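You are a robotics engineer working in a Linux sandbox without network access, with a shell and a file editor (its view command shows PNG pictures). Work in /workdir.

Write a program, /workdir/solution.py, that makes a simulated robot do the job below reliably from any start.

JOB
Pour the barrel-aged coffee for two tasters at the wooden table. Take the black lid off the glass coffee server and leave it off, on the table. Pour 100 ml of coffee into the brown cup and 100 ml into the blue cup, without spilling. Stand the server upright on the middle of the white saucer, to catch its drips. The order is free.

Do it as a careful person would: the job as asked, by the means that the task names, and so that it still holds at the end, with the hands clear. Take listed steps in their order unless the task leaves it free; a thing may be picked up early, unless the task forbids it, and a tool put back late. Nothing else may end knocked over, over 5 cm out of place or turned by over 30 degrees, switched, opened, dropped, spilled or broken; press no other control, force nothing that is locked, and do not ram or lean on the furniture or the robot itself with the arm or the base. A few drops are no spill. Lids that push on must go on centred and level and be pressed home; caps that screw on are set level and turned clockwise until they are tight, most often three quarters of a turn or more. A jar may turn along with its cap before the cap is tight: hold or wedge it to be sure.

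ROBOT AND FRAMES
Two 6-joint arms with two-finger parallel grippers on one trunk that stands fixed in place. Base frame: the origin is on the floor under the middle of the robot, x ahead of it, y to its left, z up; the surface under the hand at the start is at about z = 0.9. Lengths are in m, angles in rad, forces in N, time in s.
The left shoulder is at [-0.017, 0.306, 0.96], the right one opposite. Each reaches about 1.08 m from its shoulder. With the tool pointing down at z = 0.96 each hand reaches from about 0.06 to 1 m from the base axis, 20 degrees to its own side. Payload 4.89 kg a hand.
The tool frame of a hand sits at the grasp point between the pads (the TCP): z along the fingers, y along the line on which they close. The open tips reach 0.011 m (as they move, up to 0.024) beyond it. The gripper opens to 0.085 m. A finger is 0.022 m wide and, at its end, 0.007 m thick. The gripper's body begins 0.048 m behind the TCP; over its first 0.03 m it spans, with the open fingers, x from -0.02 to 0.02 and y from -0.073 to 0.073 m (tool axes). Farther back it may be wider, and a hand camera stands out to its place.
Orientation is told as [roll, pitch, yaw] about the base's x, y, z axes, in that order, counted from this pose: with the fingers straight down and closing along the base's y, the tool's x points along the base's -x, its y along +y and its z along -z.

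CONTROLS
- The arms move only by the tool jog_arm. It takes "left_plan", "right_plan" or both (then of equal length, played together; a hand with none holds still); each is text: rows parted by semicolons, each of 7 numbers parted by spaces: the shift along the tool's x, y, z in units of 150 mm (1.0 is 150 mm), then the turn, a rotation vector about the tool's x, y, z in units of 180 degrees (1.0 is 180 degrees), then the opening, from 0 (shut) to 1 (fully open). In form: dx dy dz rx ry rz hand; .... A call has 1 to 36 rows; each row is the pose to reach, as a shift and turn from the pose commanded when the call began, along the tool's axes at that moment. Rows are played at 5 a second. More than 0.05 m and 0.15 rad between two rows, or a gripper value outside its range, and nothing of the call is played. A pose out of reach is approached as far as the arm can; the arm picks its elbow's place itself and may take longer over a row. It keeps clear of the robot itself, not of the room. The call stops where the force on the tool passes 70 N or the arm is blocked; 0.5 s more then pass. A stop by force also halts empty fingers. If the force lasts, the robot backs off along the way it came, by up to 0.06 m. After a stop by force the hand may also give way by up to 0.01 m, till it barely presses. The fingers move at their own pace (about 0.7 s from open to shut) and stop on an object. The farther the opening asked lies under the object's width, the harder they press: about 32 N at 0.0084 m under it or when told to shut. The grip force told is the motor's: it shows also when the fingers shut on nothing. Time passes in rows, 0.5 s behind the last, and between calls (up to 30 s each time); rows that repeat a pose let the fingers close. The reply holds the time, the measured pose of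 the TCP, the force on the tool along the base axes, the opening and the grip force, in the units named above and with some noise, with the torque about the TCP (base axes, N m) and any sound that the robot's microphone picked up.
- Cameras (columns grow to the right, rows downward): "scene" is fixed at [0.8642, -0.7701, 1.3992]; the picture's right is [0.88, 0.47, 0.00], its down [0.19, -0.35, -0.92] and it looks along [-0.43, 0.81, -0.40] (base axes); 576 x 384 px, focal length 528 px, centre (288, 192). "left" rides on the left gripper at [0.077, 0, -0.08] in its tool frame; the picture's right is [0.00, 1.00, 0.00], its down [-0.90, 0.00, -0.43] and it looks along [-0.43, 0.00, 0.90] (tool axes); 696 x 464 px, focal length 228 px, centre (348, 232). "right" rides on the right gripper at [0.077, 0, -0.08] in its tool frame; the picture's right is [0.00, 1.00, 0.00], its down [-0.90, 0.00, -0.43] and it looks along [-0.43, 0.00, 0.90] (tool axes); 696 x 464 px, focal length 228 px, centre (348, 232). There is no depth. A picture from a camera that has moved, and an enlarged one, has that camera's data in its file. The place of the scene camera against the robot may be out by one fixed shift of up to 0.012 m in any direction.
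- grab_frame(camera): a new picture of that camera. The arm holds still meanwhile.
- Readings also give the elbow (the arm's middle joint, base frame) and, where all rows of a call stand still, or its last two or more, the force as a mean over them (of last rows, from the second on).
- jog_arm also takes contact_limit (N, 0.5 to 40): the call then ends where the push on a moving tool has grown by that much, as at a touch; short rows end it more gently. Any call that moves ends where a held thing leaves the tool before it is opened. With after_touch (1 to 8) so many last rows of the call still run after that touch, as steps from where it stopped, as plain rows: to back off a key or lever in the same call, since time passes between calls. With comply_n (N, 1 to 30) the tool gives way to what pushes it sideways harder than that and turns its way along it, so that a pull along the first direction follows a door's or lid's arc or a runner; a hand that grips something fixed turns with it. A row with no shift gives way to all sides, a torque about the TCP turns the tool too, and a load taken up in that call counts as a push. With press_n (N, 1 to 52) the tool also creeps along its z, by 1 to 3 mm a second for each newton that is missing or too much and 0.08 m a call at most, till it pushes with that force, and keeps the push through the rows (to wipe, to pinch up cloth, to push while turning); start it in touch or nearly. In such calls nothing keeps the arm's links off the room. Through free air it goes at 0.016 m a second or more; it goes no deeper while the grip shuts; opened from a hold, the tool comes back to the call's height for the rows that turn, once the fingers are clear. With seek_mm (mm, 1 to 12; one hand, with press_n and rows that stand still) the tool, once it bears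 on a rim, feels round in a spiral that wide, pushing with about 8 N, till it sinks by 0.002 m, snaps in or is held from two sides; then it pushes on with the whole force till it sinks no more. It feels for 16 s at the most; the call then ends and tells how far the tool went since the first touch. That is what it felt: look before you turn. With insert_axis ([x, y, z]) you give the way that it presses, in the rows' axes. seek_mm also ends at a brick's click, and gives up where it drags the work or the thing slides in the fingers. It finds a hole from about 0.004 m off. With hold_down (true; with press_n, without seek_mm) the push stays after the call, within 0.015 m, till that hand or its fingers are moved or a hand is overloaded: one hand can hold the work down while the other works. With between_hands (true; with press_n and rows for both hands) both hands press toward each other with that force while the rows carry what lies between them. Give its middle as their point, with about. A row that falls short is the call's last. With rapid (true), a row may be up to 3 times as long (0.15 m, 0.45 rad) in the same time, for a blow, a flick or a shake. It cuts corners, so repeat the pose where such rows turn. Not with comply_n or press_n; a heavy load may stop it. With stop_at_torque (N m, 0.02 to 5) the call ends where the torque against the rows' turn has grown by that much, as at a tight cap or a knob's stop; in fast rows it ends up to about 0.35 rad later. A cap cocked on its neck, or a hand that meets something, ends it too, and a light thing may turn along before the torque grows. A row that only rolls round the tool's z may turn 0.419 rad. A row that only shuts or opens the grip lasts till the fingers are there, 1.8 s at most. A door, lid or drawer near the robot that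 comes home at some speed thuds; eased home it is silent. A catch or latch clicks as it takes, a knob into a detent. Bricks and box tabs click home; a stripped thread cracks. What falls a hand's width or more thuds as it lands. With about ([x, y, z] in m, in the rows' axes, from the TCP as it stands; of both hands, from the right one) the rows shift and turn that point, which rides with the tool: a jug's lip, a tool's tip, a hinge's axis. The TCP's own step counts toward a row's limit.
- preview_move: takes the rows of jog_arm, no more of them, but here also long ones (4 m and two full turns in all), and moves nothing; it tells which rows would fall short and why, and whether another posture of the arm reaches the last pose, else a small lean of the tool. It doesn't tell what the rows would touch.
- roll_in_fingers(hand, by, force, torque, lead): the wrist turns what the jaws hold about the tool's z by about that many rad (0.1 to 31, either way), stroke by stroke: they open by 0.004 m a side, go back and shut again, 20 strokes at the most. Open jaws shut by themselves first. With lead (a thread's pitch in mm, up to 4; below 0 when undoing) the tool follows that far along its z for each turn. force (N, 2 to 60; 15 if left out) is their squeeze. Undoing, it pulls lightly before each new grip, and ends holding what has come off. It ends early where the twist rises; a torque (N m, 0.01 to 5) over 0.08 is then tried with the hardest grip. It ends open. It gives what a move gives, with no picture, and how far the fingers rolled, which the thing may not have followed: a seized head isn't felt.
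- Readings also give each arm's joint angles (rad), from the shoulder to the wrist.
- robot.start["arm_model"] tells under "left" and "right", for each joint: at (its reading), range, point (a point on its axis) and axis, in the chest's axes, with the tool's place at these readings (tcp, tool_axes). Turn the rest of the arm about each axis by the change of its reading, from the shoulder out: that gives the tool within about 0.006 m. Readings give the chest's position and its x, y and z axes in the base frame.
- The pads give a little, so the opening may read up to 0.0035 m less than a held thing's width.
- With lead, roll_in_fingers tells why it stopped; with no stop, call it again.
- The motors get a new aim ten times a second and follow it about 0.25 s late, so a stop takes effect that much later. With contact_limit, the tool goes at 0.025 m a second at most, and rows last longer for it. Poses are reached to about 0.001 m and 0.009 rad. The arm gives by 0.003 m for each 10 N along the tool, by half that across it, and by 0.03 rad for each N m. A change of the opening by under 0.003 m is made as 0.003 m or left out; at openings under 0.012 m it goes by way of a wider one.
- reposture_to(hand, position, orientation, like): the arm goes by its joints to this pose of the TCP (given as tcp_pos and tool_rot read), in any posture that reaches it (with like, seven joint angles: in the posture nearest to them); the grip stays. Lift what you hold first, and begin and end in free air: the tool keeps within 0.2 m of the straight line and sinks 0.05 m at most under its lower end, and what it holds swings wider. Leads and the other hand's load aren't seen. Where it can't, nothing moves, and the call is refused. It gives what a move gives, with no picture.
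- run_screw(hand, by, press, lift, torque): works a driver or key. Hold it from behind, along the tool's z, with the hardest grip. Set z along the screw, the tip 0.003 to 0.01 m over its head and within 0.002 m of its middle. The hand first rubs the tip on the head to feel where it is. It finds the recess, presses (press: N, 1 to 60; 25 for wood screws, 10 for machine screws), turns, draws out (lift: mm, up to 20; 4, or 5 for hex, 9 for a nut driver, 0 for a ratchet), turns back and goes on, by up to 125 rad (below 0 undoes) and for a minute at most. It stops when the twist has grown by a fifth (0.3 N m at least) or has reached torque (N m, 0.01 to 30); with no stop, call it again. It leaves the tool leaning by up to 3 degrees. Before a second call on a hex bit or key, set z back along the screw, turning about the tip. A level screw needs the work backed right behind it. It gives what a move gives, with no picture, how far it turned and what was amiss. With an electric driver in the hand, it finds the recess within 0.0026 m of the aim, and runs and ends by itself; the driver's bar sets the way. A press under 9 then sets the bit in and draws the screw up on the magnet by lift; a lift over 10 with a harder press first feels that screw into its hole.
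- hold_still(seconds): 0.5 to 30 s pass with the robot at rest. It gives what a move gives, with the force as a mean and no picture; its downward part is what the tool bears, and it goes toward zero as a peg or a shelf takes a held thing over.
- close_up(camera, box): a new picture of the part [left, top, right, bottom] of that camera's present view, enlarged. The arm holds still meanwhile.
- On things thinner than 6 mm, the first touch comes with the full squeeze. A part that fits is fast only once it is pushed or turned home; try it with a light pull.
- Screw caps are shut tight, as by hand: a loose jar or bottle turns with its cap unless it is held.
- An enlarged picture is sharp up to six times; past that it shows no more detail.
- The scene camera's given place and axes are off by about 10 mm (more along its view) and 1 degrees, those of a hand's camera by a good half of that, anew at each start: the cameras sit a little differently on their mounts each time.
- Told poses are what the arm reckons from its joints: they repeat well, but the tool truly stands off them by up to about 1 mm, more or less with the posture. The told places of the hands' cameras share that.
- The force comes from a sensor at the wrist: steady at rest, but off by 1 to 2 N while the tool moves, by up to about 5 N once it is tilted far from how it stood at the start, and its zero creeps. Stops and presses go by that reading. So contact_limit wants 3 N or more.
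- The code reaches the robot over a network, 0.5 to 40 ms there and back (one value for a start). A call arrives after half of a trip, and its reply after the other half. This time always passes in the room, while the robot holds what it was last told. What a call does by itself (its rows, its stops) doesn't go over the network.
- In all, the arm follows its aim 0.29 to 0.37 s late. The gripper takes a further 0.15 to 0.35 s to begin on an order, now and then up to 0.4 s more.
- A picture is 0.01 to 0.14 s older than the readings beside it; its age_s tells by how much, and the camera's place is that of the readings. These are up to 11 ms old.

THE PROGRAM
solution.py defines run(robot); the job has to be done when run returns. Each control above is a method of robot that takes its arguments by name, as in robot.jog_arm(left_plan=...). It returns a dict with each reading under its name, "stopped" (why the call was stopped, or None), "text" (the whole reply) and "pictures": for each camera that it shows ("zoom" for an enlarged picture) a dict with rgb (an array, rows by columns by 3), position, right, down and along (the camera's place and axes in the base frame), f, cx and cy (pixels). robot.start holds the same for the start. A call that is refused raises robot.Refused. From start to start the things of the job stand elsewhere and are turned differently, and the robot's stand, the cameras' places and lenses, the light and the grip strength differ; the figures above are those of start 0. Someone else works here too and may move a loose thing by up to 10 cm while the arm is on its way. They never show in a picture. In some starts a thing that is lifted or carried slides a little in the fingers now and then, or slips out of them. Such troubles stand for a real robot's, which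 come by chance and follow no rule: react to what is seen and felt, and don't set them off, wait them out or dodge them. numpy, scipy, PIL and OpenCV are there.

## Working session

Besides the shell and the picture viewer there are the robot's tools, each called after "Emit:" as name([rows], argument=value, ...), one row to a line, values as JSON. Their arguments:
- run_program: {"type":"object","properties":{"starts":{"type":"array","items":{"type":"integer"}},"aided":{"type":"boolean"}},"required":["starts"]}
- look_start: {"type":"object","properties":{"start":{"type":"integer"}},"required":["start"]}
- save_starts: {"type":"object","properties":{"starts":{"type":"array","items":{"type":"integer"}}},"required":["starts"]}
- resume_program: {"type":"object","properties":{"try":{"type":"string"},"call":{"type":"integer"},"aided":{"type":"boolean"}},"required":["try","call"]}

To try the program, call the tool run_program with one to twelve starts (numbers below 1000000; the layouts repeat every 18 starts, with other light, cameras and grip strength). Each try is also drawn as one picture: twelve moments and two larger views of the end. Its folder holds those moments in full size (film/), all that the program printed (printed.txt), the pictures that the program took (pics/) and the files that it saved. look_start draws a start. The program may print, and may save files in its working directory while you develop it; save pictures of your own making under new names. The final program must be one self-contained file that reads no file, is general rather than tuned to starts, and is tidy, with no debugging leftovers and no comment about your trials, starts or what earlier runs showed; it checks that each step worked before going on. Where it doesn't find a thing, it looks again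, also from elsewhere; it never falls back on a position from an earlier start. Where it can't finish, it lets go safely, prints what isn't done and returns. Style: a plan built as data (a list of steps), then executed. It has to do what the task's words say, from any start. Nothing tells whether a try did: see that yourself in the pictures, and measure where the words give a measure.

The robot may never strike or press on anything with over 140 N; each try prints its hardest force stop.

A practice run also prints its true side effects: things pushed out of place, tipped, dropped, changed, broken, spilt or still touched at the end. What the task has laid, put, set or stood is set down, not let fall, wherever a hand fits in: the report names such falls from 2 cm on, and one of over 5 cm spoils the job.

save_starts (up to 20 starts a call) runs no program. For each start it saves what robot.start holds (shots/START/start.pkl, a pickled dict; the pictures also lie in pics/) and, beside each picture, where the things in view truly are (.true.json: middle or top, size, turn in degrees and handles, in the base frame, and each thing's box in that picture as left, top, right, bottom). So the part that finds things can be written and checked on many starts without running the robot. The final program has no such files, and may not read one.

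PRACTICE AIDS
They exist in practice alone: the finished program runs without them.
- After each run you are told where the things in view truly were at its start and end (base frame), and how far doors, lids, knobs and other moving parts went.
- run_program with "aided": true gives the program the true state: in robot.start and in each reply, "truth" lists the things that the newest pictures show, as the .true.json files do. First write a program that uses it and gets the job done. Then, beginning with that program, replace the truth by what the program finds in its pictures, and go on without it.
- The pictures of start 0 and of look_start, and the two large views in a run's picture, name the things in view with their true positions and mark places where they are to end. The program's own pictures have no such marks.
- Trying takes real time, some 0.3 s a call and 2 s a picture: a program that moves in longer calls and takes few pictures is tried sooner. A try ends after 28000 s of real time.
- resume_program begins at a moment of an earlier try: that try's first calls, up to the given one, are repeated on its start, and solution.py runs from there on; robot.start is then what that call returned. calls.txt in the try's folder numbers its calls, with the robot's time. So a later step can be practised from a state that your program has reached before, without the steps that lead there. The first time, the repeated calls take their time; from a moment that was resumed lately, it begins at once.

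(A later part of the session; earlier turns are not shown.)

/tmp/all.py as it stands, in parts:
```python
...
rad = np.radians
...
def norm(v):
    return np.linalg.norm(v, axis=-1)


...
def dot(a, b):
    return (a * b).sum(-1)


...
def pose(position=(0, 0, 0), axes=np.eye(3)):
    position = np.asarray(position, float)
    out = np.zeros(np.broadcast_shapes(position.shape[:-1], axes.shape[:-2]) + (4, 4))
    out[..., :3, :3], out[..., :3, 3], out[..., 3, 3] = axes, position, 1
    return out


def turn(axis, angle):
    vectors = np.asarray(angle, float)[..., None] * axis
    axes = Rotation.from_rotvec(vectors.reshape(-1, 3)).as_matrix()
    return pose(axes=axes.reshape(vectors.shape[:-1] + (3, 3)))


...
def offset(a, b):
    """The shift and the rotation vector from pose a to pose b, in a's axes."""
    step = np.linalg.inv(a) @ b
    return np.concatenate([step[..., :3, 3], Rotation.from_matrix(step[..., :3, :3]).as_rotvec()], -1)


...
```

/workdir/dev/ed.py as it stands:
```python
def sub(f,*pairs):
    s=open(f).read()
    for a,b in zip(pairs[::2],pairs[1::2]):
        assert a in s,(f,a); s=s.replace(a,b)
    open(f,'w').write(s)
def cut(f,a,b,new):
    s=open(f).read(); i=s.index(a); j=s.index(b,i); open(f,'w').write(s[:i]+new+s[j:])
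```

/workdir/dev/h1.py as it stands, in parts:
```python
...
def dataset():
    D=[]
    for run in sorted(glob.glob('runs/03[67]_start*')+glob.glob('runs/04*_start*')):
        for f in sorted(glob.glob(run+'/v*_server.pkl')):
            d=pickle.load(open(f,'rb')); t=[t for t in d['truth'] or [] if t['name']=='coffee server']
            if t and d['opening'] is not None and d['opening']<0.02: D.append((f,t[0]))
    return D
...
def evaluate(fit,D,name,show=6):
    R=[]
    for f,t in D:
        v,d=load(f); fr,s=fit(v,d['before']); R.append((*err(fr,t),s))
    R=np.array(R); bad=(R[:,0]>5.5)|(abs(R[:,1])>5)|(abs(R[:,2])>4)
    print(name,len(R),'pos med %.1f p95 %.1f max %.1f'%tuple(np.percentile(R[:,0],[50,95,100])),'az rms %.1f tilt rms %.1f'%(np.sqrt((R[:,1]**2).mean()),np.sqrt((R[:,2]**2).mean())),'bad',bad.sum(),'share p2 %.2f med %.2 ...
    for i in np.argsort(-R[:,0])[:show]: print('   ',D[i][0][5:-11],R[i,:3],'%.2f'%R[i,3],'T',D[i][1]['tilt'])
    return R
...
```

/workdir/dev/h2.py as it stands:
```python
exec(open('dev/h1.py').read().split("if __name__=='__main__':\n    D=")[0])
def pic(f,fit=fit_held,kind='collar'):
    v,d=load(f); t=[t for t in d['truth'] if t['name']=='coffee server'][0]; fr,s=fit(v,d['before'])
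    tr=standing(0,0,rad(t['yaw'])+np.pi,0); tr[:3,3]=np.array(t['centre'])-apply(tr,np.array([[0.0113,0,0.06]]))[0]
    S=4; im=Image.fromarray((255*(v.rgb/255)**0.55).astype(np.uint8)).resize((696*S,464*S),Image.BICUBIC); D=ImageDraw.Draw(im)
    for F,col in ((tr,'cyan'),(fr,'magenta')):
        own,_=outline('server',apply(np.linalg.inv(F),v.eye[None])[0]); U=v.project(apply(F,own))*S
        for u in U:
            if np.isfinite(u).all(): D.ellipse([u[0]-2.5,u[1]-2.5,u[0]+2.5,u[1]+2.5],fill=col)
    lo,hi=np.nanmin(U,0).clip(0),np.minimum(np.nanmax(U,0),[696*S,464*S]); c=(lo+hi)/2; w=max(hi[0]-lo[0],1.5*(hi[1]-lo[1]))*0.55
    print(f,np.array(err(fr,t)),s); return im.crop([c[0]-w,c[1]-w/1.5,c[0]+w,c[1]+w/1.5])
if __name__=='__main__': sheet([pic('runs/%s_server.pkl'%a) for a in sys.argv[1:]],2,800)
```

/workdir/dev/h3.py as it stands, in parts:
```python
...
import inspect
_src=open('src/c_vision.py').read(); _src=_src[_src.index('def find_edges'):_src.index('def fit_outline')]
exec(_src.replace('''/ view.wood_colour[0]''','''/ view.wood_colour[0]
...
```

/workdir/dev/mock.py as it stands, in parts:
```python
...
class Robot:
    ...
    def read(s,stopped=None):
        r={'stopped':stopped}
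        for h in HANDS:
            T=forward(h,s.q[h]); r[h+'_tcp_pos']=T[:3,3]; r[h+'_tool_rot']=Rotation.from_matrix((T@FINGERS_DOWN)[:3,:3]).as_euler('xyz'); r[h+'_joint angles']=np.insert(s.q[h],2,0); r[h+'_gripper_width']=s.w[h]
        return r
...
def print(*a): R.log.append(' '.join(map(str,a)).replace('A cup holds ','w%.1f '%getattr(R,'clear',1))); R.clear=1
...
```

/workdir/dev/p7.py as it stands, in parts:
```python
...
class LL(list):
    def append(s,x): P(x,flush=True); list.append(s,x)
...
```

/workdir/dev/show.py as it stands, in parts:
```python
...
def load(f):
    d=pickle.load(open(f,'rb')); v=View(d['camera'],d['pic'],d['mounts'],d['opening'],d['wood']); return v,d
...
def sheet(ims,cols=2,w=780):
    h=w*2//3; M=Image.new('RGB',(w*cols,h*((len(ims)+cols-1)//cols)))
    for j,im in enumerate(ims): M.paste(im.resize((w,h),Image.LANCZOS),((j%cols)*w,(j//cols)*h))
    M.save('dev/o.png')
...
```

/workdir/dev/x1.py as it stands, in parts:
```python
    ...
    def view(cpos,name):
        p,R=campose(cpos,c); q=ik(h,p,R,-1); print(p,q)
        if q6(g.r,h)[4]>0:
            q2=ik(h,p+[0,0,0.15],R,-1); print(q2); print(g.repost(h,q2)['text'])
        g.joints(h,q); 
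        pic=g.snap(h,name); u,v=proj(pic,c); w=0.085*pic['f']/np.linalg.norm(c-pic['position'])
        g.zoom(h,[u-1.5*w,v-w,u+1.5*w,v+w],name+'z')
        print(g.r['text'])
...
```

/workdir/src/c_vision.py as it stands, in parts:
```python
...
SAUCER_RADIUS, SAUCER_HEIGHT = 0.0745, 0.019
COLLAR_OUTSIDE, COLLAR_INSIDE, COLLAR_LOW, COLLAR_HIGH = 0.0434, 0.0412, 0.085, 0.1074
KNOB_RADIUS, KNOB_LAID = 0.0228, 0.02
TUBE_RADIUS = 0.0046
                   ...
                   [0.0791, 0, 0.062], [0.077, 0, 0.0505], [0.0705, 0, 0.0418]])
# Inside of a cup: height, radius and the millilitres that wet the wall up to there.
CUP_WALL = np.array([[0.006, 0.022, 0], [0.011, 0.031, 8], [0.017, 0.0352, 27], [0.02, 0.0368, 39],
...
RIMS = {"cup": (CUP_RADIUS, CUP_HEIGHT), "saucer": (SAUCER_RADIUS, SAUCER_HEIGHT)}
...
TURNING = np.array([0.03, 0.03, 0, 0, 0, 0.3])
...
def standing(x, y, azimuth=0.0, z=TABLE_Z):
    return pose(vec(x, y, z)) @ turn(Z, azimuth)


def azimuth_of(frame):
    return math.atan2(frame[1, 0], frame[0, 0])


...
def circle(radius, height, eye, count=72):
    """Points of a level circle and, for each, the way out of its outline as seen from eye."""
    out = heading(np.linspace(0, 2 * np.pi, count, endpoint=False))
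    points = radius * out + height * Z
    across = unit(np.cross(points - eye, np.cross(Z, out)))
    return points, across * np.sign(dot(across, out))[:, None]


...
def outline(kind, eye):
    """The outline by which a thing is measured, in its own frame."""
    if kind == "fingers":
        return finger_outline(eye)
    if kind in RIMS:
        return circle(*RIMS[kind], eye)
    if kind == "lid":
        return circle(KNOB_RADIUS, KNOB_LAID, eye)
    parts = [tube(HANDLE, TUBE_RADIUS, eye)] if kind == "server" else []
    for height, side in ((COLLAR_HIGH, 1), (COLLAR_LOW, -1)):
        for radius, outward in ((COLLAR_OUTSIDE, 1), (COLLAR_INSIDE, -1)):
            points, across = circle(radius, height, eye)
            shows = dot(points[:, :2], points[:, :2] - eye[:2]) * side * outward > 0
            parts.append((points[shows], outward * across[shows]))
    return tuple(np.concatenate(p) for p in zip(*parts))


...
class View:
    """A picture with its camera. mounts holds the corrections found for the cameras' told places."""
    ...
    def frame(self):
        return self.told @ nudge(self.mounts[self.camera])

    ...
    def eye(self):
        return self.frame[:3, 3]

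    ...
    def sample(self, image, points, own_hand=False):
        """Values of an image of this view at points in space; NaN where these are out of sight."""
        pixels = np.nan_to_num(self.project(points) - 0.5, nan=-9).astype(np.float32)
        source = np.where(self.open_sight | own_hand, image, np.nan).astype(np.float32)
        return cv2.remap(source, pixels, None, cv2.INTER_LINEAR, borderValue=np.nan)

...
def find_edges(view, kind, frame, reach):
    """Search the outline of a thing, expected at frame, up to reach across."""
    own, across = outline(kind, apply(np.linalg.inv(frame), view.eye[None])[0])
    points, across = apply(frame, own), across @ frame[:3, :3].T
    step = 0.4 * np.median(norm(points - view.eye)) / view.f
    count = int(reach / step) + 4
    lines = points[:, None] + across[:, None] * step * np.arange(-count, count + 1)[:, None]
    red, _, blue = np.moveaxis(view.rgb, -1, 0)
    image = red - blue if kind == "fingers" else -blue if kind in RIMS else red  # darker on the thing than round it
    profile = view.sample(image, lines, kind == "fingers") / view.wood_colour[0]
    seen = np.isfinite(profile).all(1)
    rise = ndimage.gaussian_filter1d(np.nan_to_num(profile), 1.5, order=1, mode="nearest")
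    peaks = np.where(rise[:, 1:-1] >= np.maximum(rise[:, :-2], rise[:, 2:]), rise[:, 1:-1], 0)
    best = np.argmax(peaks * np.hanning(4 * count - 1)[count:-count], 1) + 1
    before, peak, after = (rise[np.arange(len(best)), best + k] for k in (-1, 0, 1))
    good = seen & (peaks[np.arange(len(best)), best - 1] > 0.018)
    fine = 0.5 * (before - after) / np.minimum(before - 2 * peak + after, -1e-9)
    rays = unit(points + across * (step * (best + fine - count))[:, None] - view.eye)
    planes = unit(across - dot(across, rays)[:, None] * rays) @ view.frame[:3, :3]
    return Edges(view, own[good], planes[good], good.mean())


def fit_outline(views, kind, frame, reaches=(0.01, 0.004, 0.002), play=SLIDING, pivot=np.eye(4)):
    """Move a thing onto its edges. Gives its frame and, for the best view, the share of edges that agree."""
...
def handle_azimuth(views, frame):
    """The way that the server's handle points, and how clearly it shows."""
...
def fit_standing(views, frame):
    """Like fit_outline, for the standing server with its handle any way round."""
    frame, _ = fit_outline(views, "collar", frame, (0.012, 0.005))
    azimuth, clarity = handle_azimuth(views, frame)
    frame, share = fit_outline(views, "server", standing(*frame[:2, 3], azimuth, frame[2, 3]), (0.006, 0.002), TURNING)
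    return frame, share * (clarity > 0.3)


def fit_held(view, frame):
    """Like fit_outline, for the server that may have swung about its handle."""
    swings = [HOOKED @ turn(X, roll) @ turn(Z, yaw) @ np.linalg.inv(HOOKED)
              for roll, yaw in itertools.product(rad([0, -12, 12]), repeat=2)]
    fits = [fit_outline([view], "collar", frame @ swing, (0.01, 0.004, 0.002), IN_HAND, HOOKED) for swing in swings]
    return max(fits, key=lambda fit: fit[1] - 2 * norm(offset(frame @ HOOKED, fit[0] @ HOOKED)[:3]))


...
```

```bash
cd /workdir && export OMP_NUM_THREADS=1 OPENBLAS_NUM_THREADS=1 && cat > dev/h5.py <<'E'
exec(open('dev/h1.py').read().split("if __name__=='__main__':\n    D=")[0])
def stands():
    D=[]
    for run in sorted(glob.glob('runs/037_start*')+glob.glob('runs/04*_start*')):
        for f in sorted(glob.glob(run+'/v*_server.pkl')):
            d=pickle.load(open(f,'rb')); t=[t for t in d['truth'] or [] if t['name']=='coffee server']
            if t and d['opening']>0.08 and t[0]['foot_top_z'][0]<0.902 and t[0]['tilt']==0 and d['before'][2,3]<0.901: D.append((f,t[0]))
    return D
if 'h' in sys.argv[1]: evaluate(fit_held,dataset(),'held',6)
if 's' in sys.argv[1]: evaluate(lambda v,f: fit_standing([v],f),stands(),'stands',4)
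E
python3 dev/h5.py s; python3 - <<'E'
import sys; sys.path.insert(0,'dev')
from ed import sub,cut
V='src/c_vision.py'
sub(V,'''    red, _, blue = np.moveaxis(view.rgb, -1, 0)
    image = red - blue if kind == "fingers" else -blue if kind in RIMS else red  # darker on the thing than round it
    profile = view.sample(image, lines, kind == "fingers") / view.wood_colour[0]
''','''    red, _, blue = np.moveaxis(view.rgb / view.wood_colour[0], -1, 0)
    image = red - blue if kind == "fingers" else -blue if kind in RIMS else 1.5 * np.sqrt(red + 0.03)
    profile = view.sample(image, lines, kind == "fingers")  # lower on the thing than round it
''')
cut(V,"    for height, side in ((COLLAR_HIGH, 1)","    return tuple(np.concatenate(p) for p in zip(*parts))",'''    for radius, height, count, side, outward in COLLAR_ARCS:
        points, across = circle(radius, height, eye, count)
        shows = dot(points[:, :2], points[:, :2] - eye[:2]) * side > 0
        parts.append((points[shows], outward * across[shows]))
''')
sub(V,"COLLAR_OUTSIDE, COLLAR_INSIDE, COLLAR_LOW, COLLAR_HIGH = 0.0434, 0.0412, 0.085, 0.1074\n","")
sub(V,"# Inside of a cup:","""# Outline of the server's black collar: radius, height, points, far (1) or near (-1) half, outer (1) or inner (-1) edge.
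COLLAR_ARCS = [(0.0426, 0.1074, 36, 1, 1), (0.0412, 0.1074, 72, -1, -1),
               (0.0434, 0.085, 72, -1, 1), (0.0412, 0.085, 72, 1, -1)]
# Inside of a cup:""")
sub(V,'fit_outline([view], "collar", frame @ swing','fit_outline([view], "server", frame @ swing')
E
python3 dev/h5.py s & python3 dev/h5.py h; wait
```

```text
stands 181 pos med 1.5 p95 4.2 max 20.5 az rms 13.4 tilt rms 0.0 bad 3 share p2 0.36 med 0.60
    037_start56/v162 [ 20.5 133.8   0. ] 0.00 T 0
    037_start50/v104 [  9.9 120.7   0. ] 0.00 T 0
    037_start49/v249 [6.3 1.4 0. ] 0.85 T 0
    041_start73/v069 [ 4.9 -0.5  0. ] 0.67 T 0
stands 181 pos med 1.5 p95 4.5 max 19.1 az rms 11.0 tilt rms 0.0 bad 5 share p2 0.30 med 0.55
    040_start70/v062 [ 19.1 -18.2   0. ] 0.29 T 0
    037_start37/v066 [14.3 15.6  0. ] 0.00 T 0
    037_start50/v104 [  7.2 114.8   0. ] 0.00 T 0
    037_start49/v249 [6.2 1.3 0. ] 0.80 T 0
held 273 pos med 1.7 p95 4.3 max 6.4 az rms 2.8 tilt rms 1.9 bad 26 share p2 0.25 med 0.39
    040_start60/v146 [ 6.4 -8.7  6.2] 0.25 T 2
    037_start49/v237 [ 5.5 -6.4  0.2] 0.49 T 6
    040_start63/v227 [5.3 3.5 1.9] 0.37 T 1
    037_start49/v194 [ 5.3 -6.   0.1] 0.42 T 4
    040_start62/v132 [  5.2 -11.7  -5. ] 0.34 T 7
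    041_start72/v091 [ 5.2 -4.3  2.3] 0.24 T 0
```

```bash
cd /workdir && export OMP_NUM_THREADS=1 OPENBLAS_NUM_THREADS=1 && python3 - <<'E'
import sys; sys.argv=['x']
exec(open('dev/h2.py').read().split("if __name__=='__main__': sheet")[0])
fs=lambda v,f: fit_standing([v],f)
sheet([pic('runs/%s_server.pkl'%a,fs) for a in ('040_start70/v062','037_start37/v066','037_start50/v104')]+[pic('runs/%s_server.pkl'%a) for a in ('040_start62/v132','037_start49/v237','041_start71/v288')],3,600)
E
```

```text
runs/040_start70/v062_server.pkl [ 19.1 -18.2   0. ] 0.29239766081871343
runs/037_start37/v066_server.pkl [14.3 15.6  0. ] 0.0
runs/037_start50/v104_server.pkl [  7.2 114.8   0. ] 0.0
runs/040_start62/v132_server.pkl [  5.2 -11.7  -5. ] 0.33928571428571425
runs/037_start49/v237_server.pkl [ 5.5 -6.4  0.2] 0.49411764705882355
runs/041_start71/v288_server.pkl [1.8 2.3 0.3] 0.4047619047619048
```

View /workdir/dev/o.png

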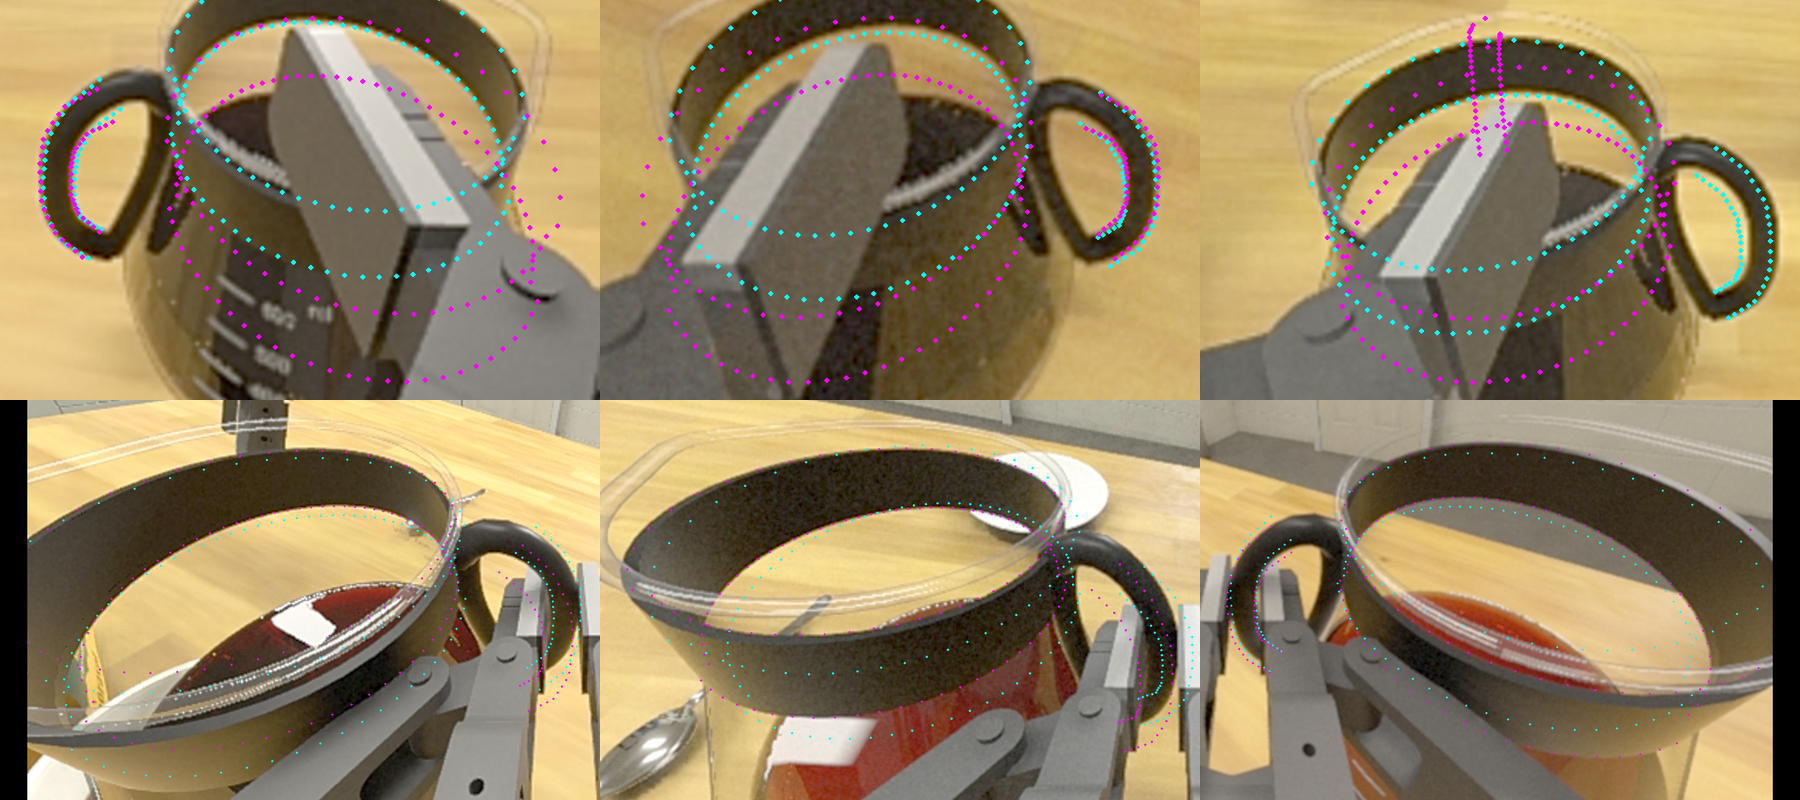

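```bash
cd /workdir && export OMP_NUM_THREADS=1 OPENBLAS_NUM_THREADS=1 && python3 - <<'E'
import sys; sys.path.insert(0,'dev')
from ed import sub,cut
V='src/c_vision.py'
cut(V,'''    frame, _ = fit_outline(views, "collar", frame, (0.012, 0.005))''','''def fit_held''','''    fits = []
    for reaches in ((0.012, 0.005), (0.004,)):
        collar, _ = fit_outline(views, "collar", frame, reaches)
        azimuth, clarity = handle_azimuth(views, collar)
        turned = standing(*collar[:2, 3], azimuth, frame[2, 3])
        server, share = fit_outline(views, "server", turned, (0.006, 0.002), TURNING)
        fits.append((server, share * (clarity > 0.3)))
    return max(fits, key=lambda fit: fit[1])


''')
E
cat > dev/h6.py <<'E'
exec(open('dev/h1.py').read().split("if __name__=='__main__':\n    D=")[0])
CFG=dict(play=[0.003,0,0.004,0.15,0.1,0.15],pen=2,reach=(0.01,0.004,0.002),seeds=(0,-12,12),piv=0.08)
def fit(view, frame):
    P=pose([0.0765,0,CFG['piv']])
    swings = [P @ turn(X, roll) @ turn(Z, yaw) @ np.linalg.inv(P) for roll, yaw in itertools.product(rad(CFG['seeds']), repeat=2)]
    fits = [fit_outline([view], 'server', frame @ swing, CFG['reach'], np.array(CFG['play']), P) for swing in swings]
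    return max(fits, key=lambda fit: fit[1] - CFG['pen'] * norm(offset(frame @ P, fit[0] @ P)[:3]))
D=[x for k,x in enumerate(dataset()) if k%3==0 or x[1]['tilt']>2 or any(k in x[0] for k in ('44/v087','61/v083','78/v295','78/v465','76/v191','78/v131','78/v219','49/v122','43/v241','60/v146','72/v091','72/v143'))]
base=dict(CFG)
for a in sys.argv[1:]:
    CFG.update(base); CFG.update(eval('dict(%s)'%a)); evaluate(fit,D,a,3)
E
(python3 dev/h5.py s; python3 dev/h6.py "play=[0.002,0.005,0.004,0.15,0.1,0.15],reach=(0.006,0.003,0.002),seeds=(0,-8,8)") > /tmp/a.txt & python3 dev/h6.py "" "play=[0.002,0.003,0.004,0.15,0.1,0.15]"  "play=[0.002,0.005,0.004,0.15,0.1,0.15]"; wait; cat /tmp/a.txt
```

```text
 135 pos med 1.7 p95 4.6 max 6.4 az rms 3.2 tilt rms 2.0 bad 16 share p2 0.25 med 0.40
    040_start60/v146 [ 6.4 -8.7  6.2] 0.25 T 2
    037_start49/v237 [ 5.5 -6.4  0.2] 0.49 T 6
    040_start63/v227 [5.3 3.5 1.9] 0.37 T 1
play=[0.002,0.003,0.004,0.15,0.1,0.15] 135 pos med 2.0 p95 4.8 max 8.2 az rms 3.3 tilt rms 1.3 bad 14 share p2 0.25 med 0.40
    041_start78/v131 [ 8.2 -4.5  8.4] 0.18 T 0
    037_start49/v194 [ 5.6 -0.2  0.1] 0.43 T 4
    041_start72/v091 [5.4 2.4 2.9] 0.25 T 0
play=[0.002,0.005,0.004,0.15,0.1,0.15] 135 pos med 2.0 p95 4.8 max 7.9 az rms 3.5 tilt rms 1.3 bad 17 share p2 0.25 med 0.39
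    041_start72/v091 [ 7.9 12.2  3.6] 0.25 T 0
    040_start63/v287 [6.5 3.3 3.8] 0.39 T 2
    037_start49/v194 [ 5.7 -0.1  0.1] 0.45 T 4
stands 181 pos med 1.5 p95 4.1 max 6.2 az rms 0.7 tilt rms 0.0 bad 1 share p2 0.36 med 0.55
    037_start49/v249 [6.2 1.3 0. ] 0.80 T 0
    040_start63/v147 [4.7 1.1 0. ] 0.53 T 0
    037_start49/v105 [4.6 0.6 0. ] 0.51 T 0
    041_start85/v110 [ 4.6 -1.5  0. ] 0.49 T 0
play=[0.002,0.005,0.004,0.15,0.1,0.15],reach=(0.006,0.003,0.002),seeds=(0,-8,8) 135 pos med 2.1 p95 4.6 max 6.5 az rms 3.3 tilt rms 1.2 bad 13 share p2 0.26 med 0.40
    037_start49/v130 [ 6.5 -1.8  2.4] 0.40 T 2
    040_start63/v227 [5.9 3.  1.8] 0.39 T 1
    036_start40/v077 [5.9 3.8 2.9] 0.34 T 0
```

```bash
cd /workdir && export OMP_NUM_THREADS=1 OPENBLAS_NUM_THREADS=1 && sed -i 's/^IN_HAND = .*/IN_HAND = np.array([0.002, 0.003, 0.004, 0.15, 0.1, 0.15])/' src/c_vision.py && cat > dev/h7.py <<'E'
exec(open('dev/h1.py').read().split("if __name__=='__main__':\n    D=")[0])
PLAY=np.array([0.004,0.004,0.002,0.1,0.1,0.15]); PIV=pose([0,0,0.125])
def lean(views,f):
    fits=[fit_outline(views,'server',f,r,PLAY,PIV) for r in ((0.01,0.004,0.002),(0.004,0.002))]
    return max(fits,key=lambda x:x[1])
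for run in sorted(glob.glob('runs/037_start*')+glob.glob('runs/04*_start*')):
    fs=sorted(glob.glob(run+'/v*_server.pkl')); ss=sorted(glob.glob(run+'/v*_saucer.pkl')); v,d=load(fs[-1]); t=[t for t in d['truth'] if t['name']=='coffee server'][0]
    if d['opening']<0.08: continue
    w,e=load(ss[-1]); sa=e['after']; start=standing(*sa[:2,3],azimuth_of(d['before']),0.909); out=[]
    for V in ([v],[w],[v,w]):
        fr,s=lean(V,start); out.append('%4.1f/%4.1fmm/%.2f'%(np.degrees(np.arccos(min(1,fr[2,2]))),norm(fr[:2,3]-sa[:2,3])*1000,s))
    sv=sorted(glob.glob(run+'/survey*.pkl'))
    if len(sv)>1:
        S=pickle.load(open(sv[-1],'rb')); V=[View(c,p,d['mounts'],op) for c,p,t_,op in S]; fr,s=lean(V,start)
        if s>0.3: out.append('survey %4.1f/%4.1fmm/%.2f'%(np.degrees(np.arccos(min(1,fr[2,2]))),norm(fr[:2,3]-sa[:2,3])*1000,s))
    print(run[5:],'T',t['tilt'],'%.3f'%t['foot_top_z'][0],*out)
E
python3 dev/h7.py
```

```text
037_start37 T 2 0.908  1.2/ 1.9mm/0.69  2.1/ 4.9mm/0.87  1.9/ 4.1mm/0.85
037_start39 T 1 0.910  1.3/ 1.7mm/0.84  0.5/ 1.0mm/0.87  1.3/ 2.6mm/0.79
037_start43 T 1 0.910  2.0/ 4.2mm/0.71  2.9/10.5mm/0.77  0.7/ 2.3mm/0.65
037_start46 T 1 0.909  1.5/ 0.6mm/0.85  1.3/ 3.4mm/0.56  2.2/ 3.5mm/0.65
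037_start47 T 1 0.910  1.2/ 2.3mm/0.78  1.6/ 5.4mm/0.61  1.2/ 1.4mm/0.81
037_start49 T 5 0.905  4.3/ 5.0mm/0.53  6.4/18.8mm/0.84  5.1/13.8mm/0.51
037_start50 T 2 0.908  1.8/ 1.2mm/0.82  1.6/ 4.6mm/0.74  1.7/ 2.1mm/0.77
037_start51 T 2 0.908  1.7/ 2.3mm/0.80  1.7/ 4.5mm/0.74  1.6/ 1.9mm/0.81
037_start53 T 2 0.909  0.6/ 1.1mm/0.74  2.3/ 8.2mm/0.62  1.3/ 1.5mm/0.68
037_start54 T 1 0.909  1.2/ 0.8mm/0.82  1.6/ 2.0mm/0.50  1.2/ 1.3mm/0.75
037_start56 T 1 0.909  1.3/ 2.8mm/0.70  1.5/ 3.7mm/0.74  0.9/ 2.5mm/0.73
037_start58 T 1 0.909  1.6/ 1.5mm/0.78  0.9/ 5.3mm/0.70  1.4/ 1.5mm/0.77
040_start59 T 2 0.908  2.7/ 1.1mm/0.73  4.9/17.0mm/0.78  1.1/ 3.1mm/0.59
040_start60 T 3 0.908  3.4/ 5.7mm/0.83  3.1/ 5.5mm/0.56  2.1/ 4.0mm/0.69
040_start61 T 1 0.910  0.6/ 2.9mm/0.81  1.7/ 8.3mm/0.84  0.5/ 2.6mm/0.81
040_start62 T 1 0.910  0.9/ 1.8mm/0.88  1.7/ 5.0mm/0.79  1.2/ 1.7mm/0.71
040_start63 T 1 0.909  0.8/ 1.9mm/0.76  2.0/ 4.3mm/0.38  0.7/ 2.5mm/0.70
040_start64 T 2 0.909  1.2/ 1.8mm/0.73  2.7/ 6.3mm/0.54  2.5/ 3.6mm/0.63
040_start65 T 1 0.910  1.3/ 1.4mm/0.78  2.6/12.1mm/0.72  1.1/ 0.9mm/0.78
040_start66 T 1 0.909  1.5/ 0.4mm/0.87  1.1/ 1.9mm/0.68  1.5/ 2.9mm/0.75
040_start67 T 1 0.910  1.0/ 2.2mm/0.68  3.0/10.7mm/0.78  1.2/ 2.8mm/0.68
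040_start68 T 1 0.910  0.9/ 3.5mm/0.86  1.1/ 2.7mm/0.82  0.9/ 3.3mm/0.86
040_start69 T 1 0.910  0.8/ 2.0mm/0.87  0.6/ 8.1mm/0.70  0.6/ 1.5mm/0.88
040_start70 T 1 0.909  1.2/ 1.3mm/0.82  1.8/ 5.3mm/0.73  1.4/ 1.8mm/0.77
041_start101 T 7 0.904  5.7/10.4mm/0.54  9.3/25.9mm/0.84  7.9/18.7mm/0.71 survey  5.6/14.2mm/0.75
041_start71 T 3 0.908  2.7/ 4.7mm/0.73  2.3/ 2.3mm/0.71  2.8/ 5.3mm/0.73 survey  2.8/ 6.3mm/0.94
041_start72 T 2 0.907  2.4/ 1.4mm/0.85  2.6/ 5.7mm/0.82  2.6/ 1.6mm/0.85
041_start73 T 2 0.908  2.9/ 8.9mm/0.84  1.7/ 2.1mm/0.87  2.8/ 8.4mm/0.87
041_start74 T 1 0.910  1.2/ 1.3mm/0.74  0.4/ 1.1mm/0.74  0.5/ 1.6mm/0.66
041_start75 T 1 0.909  1.1/ 1.5mm/0.90  0.6/ 1.4mm/0.53  0.9/ 1.5mm/0.87
041_start76 T 2 0.908  1.5/ 1.8mm/0.69  2.0/ 6.7mm/0.39  1.4/ 1.9mm/0.71
041_start77 T 2 0.908  0.5/ 2.6mm/0.78  2.9/ 8.1mm/0.91  1.0/ 0.8mm/0.66
041_start78 T 5 0.904  5.0/11.0mm/0.82  4.1/ 9.0mm/0.72  4.5/10.1mm/0.81
041_start79 T 2 0.908  2.4/ 5.5mm/0.71  3.9/12.5mm/0.77  1.5/ 5.0mm/0.65
041_start83 T 1 0.909  1.3/ 3.9mm/0.77  0.7/ 3.8mm/0.84  1.5/ 4.1mm/0.81
041_start85 T 1 0.910  1.7/ 1.2mm/0.64  2.0/ 8.2mm/0.80  1.7/ 1.7mm/0.68
```

```bash
cd /workdir && wc -l src/*.py && cat src/a_geometry.py src/b_arm.py
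```

```text
   97 src/a_geometry.py
  109 src/b_arm.py
  399 src/c_vision.py
  111 src/d_body.py
  206 src/e_planning.py
  610 src/f_job.py
   38 src/g_plan.py
 1570 total
"""Take the lid off a coffee server, pour 100 ml into each of two cups, stand the server on a saucer.

Lengths are in m, angles in rad, poses are 4x4 matrices in the base frame.
"""
import copy
import itertools
import math
from dataclasses import dataclass, field, replace
from functools import cached_property, lru_cache

import cv2
import numpy as np
from scipy import ndimage
from scipy.optimize import least_squares
from scipy.spatial.transform import Rotation

rad = np.radians
X, Y, Z = np.eye(3)
HANDS = ("left", "right")
TABLE_Z = 0.9


class Trouble(Exception):
    """A step has not worked; it may be tried again."""


class NoWay(Trouble):
    """No clear way was found; the arm is in free air."""


class Bump(Trouble):
    """An arm has run into something."""


# ---------------------------------------------------------------- geometry

def vec(x, y, z):
    return np.stack(np.broadcast_arrays(x, y, z), -1).astype(float)


def norm(v):
    return np.linalg.norm(v, axis=-1)


def unit(v):
    return v / np.maximum(norm(v), 1e-12)[..., None]


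def dot(a, b):
    return (a * b).sum(-1)


def heading(azimuth):
    return vec(np.cos(azimuth), np.sin(azimuth), 0)


def wrap(angle):
    return (angle + np.pi) % (2 * np.pi) - np.pi


def pose(position=(0, 0, 0), axes=np.eye(3)):
    position = np.asarray(position, float)
    out = np.zeros(np.broadcast_shapes(position.shape[:-1], axes.shape[:-2]) + (4, 4))
    out[..., :3, :3], out[..., :3, 3], out[..., 3, 3] = axes, position, 1
    return out


def turn(axis, angle):
    vectors = np.asarray(angle, float)[..., None] * axis
    axes = Rotation.from_rotvec(vectors.reshape(-1, 3)).as_matrix()
    return pose(axes=axes.reshape(vectors.shape[:-1] + (3, 3)))


def nudge(six):
    """The pose for a shift and a rotation vector."""
    return pose(six[:3], Rotation.from_rotvec(six[3:]).as_matrix())


def offset(a, b):
    """The shift and the rotation vector from pose a to pose b, in a's axes."""
    step = np.linalg.inv(a) @ b
    return np.concatenate([step[..., :3, 3], Rotation.from_matrix(step[..., :3, :3]).as_rotvec()], -1)


def apply(frame, points):
    return points @ np.swapaxes(frame[..., :3, :3], -1, -2) + frame[..., None, :3, 3]


def combos(*values):
    """Every combination of the values, as one flat array for each argument."""
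    return [a.ravel() for a in np.meshgrid(*values, indexing="ij")]


def between(a, b, count):
    return np.array([a @ nudge(offset(a, b) * t) for t in np.linspace(0, 1, count)])


# ---------------------------------------------------------------- the arms
# Joints are the six that move. The left arm is the mirror image of the right one.

SHOULDER = np.array([0.06, -0.42, 0.96])
UPPER_ARM, FOREARM, WRIST_SIDE, WRIST_LINK, TOOL_LENGTH = 0.425, 0.392, 0.134, 0.1, 0.242
JOINT_LOW = np.array([-0.5, -0.85, 0.1, -1.13, -2.5, -3.03])
JOINT_HIGH = np.array([2.0, 1.6, 2.8, 4.7, 2.5, 3.03])
MIRROR = {"left": np.array([1, -1, 1]), "right": np.array([1, 1, 1])}
FULL_OPENING = 0.085
FINGERS_DOWN = pose(axes=np.diag([-1.0, 1.0, -1.0]))
CAMERA_MOUNT = pose([0.077, 0, -0.08], Rotation.from_euler("zy", [90, -25.5], degrees=True).as_matrix())

# Resting joints for the two postures of the wrist: +1 suits a steep hand, -1 a level one.
REST = {1: np.array([-0.3, -0.45, 1.55, 1.1, 1.57, 0.0]),
        -1: np.array([-0.3, -0.45, 1.55, -0.6, -1.57, 0.0])}
CROSSING = {wrist: np.array([-0.3, -0.45, 1.55, 0.3, 0.35 * wrist, 0.0]) for wrist in REST}
JOINT_SPREAD = np.array([0.3, 0.3, 0.35, 0.5, 0.5, 0.7])

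# Balls (x, y, z, radius) that cover the hand in its tool frame, with the fingers shut.
HAND_BALLS = np.array([
    [0, 0, -0.255, 0.046], [0, 0, -0.21, 0.044], [0, 0, -0.165, 0.044], [0, 0, -0.125, 0.042],
    [0.085, 0, -0.095, 0.027], [0.055, 0, -0.115, 0.015], [-0.044, 0, -0.118, 0.022],
    [-0.044, 0, -0.098, 0.022], [0, 0, -0.085, 0.034], [0, 0.04, -0.062, 0.022], [0, -0.04, -0.062, 0.022],
    [0, 0.022, -0.03, 0.018], [0, -0.022, -0.03, 0.018], [0, 0, 0.006, 0.019], [0, 0, 0.006, 0.019]])
FINGER_TRAVEL = np.outer([0] * 9 + [0.15, -0.15, 0.4, -0.4, 0.5, -0.5], Y)  # of these balls, for each m of opening
LIMB_RADII = np.repeat([0.056, 0.058, 0.04, 0.05, 0.067, 0.044], [7, 3, 7, 1, 1, 6])
ARM_RADII = np.concatenate([LIMB_RADII, HAND_BALLS[:, 3]])


def skeleton(q):
    """Elbow, three wrist points, the arm plane's normal and the tool's x and z, for a right arm."""
    q0, q1, q2, q3, q4, q5 = np.moveaxis(q, -1, 0)[..., None]
    out, normal = heading(q0[..., 0]), heading(q0[..., 0] + np.pi / 2)
    link = np.cos(q1 + q2 - q3) * out - np.sin(q1 + q2 - q3) * Z
    elbow = SHOULDER + UPPER_ARM * (np.sin(q1) * out + np.cos(q1) * Z)
    wrist1 = elbow + FOREARM * (np.sin(q1 + q2) * out + np.cos(q1 + q2) * Z)
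    wrist2 = wrist1 + WRIST_SIDE * normal
    z = np.cos(q4) * normal + np.sin(q4) * np.cross(normal, link)
    x = -np.cos(q5) * link - np.sin(q5) * np.cross(z, link)
    return elbow, wrist1, wrist2, wrist2 + WRIST_LINK * link, normal, x, z


def forward(hand, q):
    *_, wrist3, _, x, z = (v * MIRROR[hand] for v in skeleton(q))
    return pose(wrist3 + TOOL_LENGTH * z, np.stack([x, np.cross(z, x), z], -1))


def joint_room(q):
    """How far the joints are from their limits and from the wrist's singular posture."""
    return np.minimum(np.minimum(q - JOINT_LOW, JOINT_HIGH - q).min(-1), np.abs(q[..., 4]) - 0.25)


def within_range(q, wrist):
    return np.where(((joint_room(q) > 0) & (q[..., 4] * wrist > 0))[..., None], q, np.nan)


def inverse(hand, wrist, tool):
    """Joints for tool poses in one posture of the wrist; NaN where they are out of reach."""
    x, z, tcp = (tool[..., :3, i] * MIRROR[hand] for i in (0, 2, 3))
    wrist3 = tcp - TOOL_LENGTH * z - SHOULDER
    with np.errstate(invalid="ignore", divide="ignore"):
        q0 = np.arctan2(wrist3[..., 1], wrist3[..., 0]) - np.arcsin(WRIST_SIDE / norm(wrist3[..., :2]))
        out, normal = heading(q0), heading(q0 + np.pi / 2)
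        q4 = wrist * np.arccos(dot(z, normal))
        link = np.cross(z, normal) / np.sin(q4)[..., None]
        q5 = np.arctan2(-dot(x, np.cross(z, link)), -dot(x, link))
        wrist1 = wrist3 - WRIST_LINK * link
        ahead, high = dot(wrist1, out), wrist1[..., 2]
        q2 = np.arccos((ahead ** 2 + high ** 2 - UPPER_ARM ** 2 - FOREARM ** 2) / (2 * UPPER_ARM * FOREARM))
        q1 = np.arctan2(ahead, high) - np.arctan2(FOREARM * np.sin(q2), UPPER_ARM + FOREARM * np.cos(q2))
        q3 = wrap(q1 + q2 - np.arctan2(dot(link, out), link[..., 2])) + np.pi / 2
    return within_range(np.stack([q0, q1, q2, q3, q4, q5], -1), wrist)


def arm_balls(hand, q, opening):
    """Centres of the balls that cover an arm, matching ARM_RADII."""
    elbow, wrist1, wrist2, wrist3, normal, _, _ = skeleton(q)
    limbs = [(SHOULDER + 0.138 * normal, elbow + 0.138 * normal, 7),
             (elbow + 0.02 * normal, elbow + 0.14 * normal, 3),
             (elbow + 0.007 * normal, wrist1 + 0.007 * normal, 9),
             (wrist1 - 0.012 * normal, wrist2 - 0.035 * normal, 3),
             (wrist2 - 0.15 * (wrist3 - wrist2), wrist3, 3)]
    centres = np.concatenate([np.linspace(a, b, n, axis=-2) for a, b, n in limbs], -2) * MIRROR[hand]
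    return np.concatenate([centres, apply(forward(hand, q), HAND_BALLS[:, :3] + opening * FINGER_TRAVEL)], -2)


def ball_gap(centres, radii, others, other_radii):
    """The narrowest gap between two sets of balls."""
    squares = (dot(centres, centres)[..., None] + dot(others, others)[..., None, :]
               - 2 * centres @ np.swapaxes(others, -1, -2))
    return (np.sqrt(np.maximum(squares, 0)) - radii[:, None] - other_radii).min((-2, -1))


def post_gap(centres, radii, posts):
    """The narrowest gap between balls and upright cylinders (x, y, radius, top)."""
    aside = norm(centres[..., None, :2] - posts[:, :2]) - posts[:, 2]
    above = centres[..., None, 2] - posts[:, 3]
    gap = np.hypot(np.maximum(aside, 0), np.maximum(above, 0)) + np.minimum(np.maximum(aside, above), 0)
    return (gap - radii[:, None]).min((-2, -1))


def in_sight(eyes, points, centres, radii):
    """For each eye and point, whether no ball lies between them."""
    rays, balls = points - eyes[..., None, :], centres - eyes[..., None, :]
    along = unit(rays) @ np.swapaxes(balls, -1, -2)
    near = dot(balls, balls)[..., None, :] - along ** 2 < radii ** 2
    return ~(near & (along > 0) & (along < norm(rays)[..., None])).any(-1)
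```

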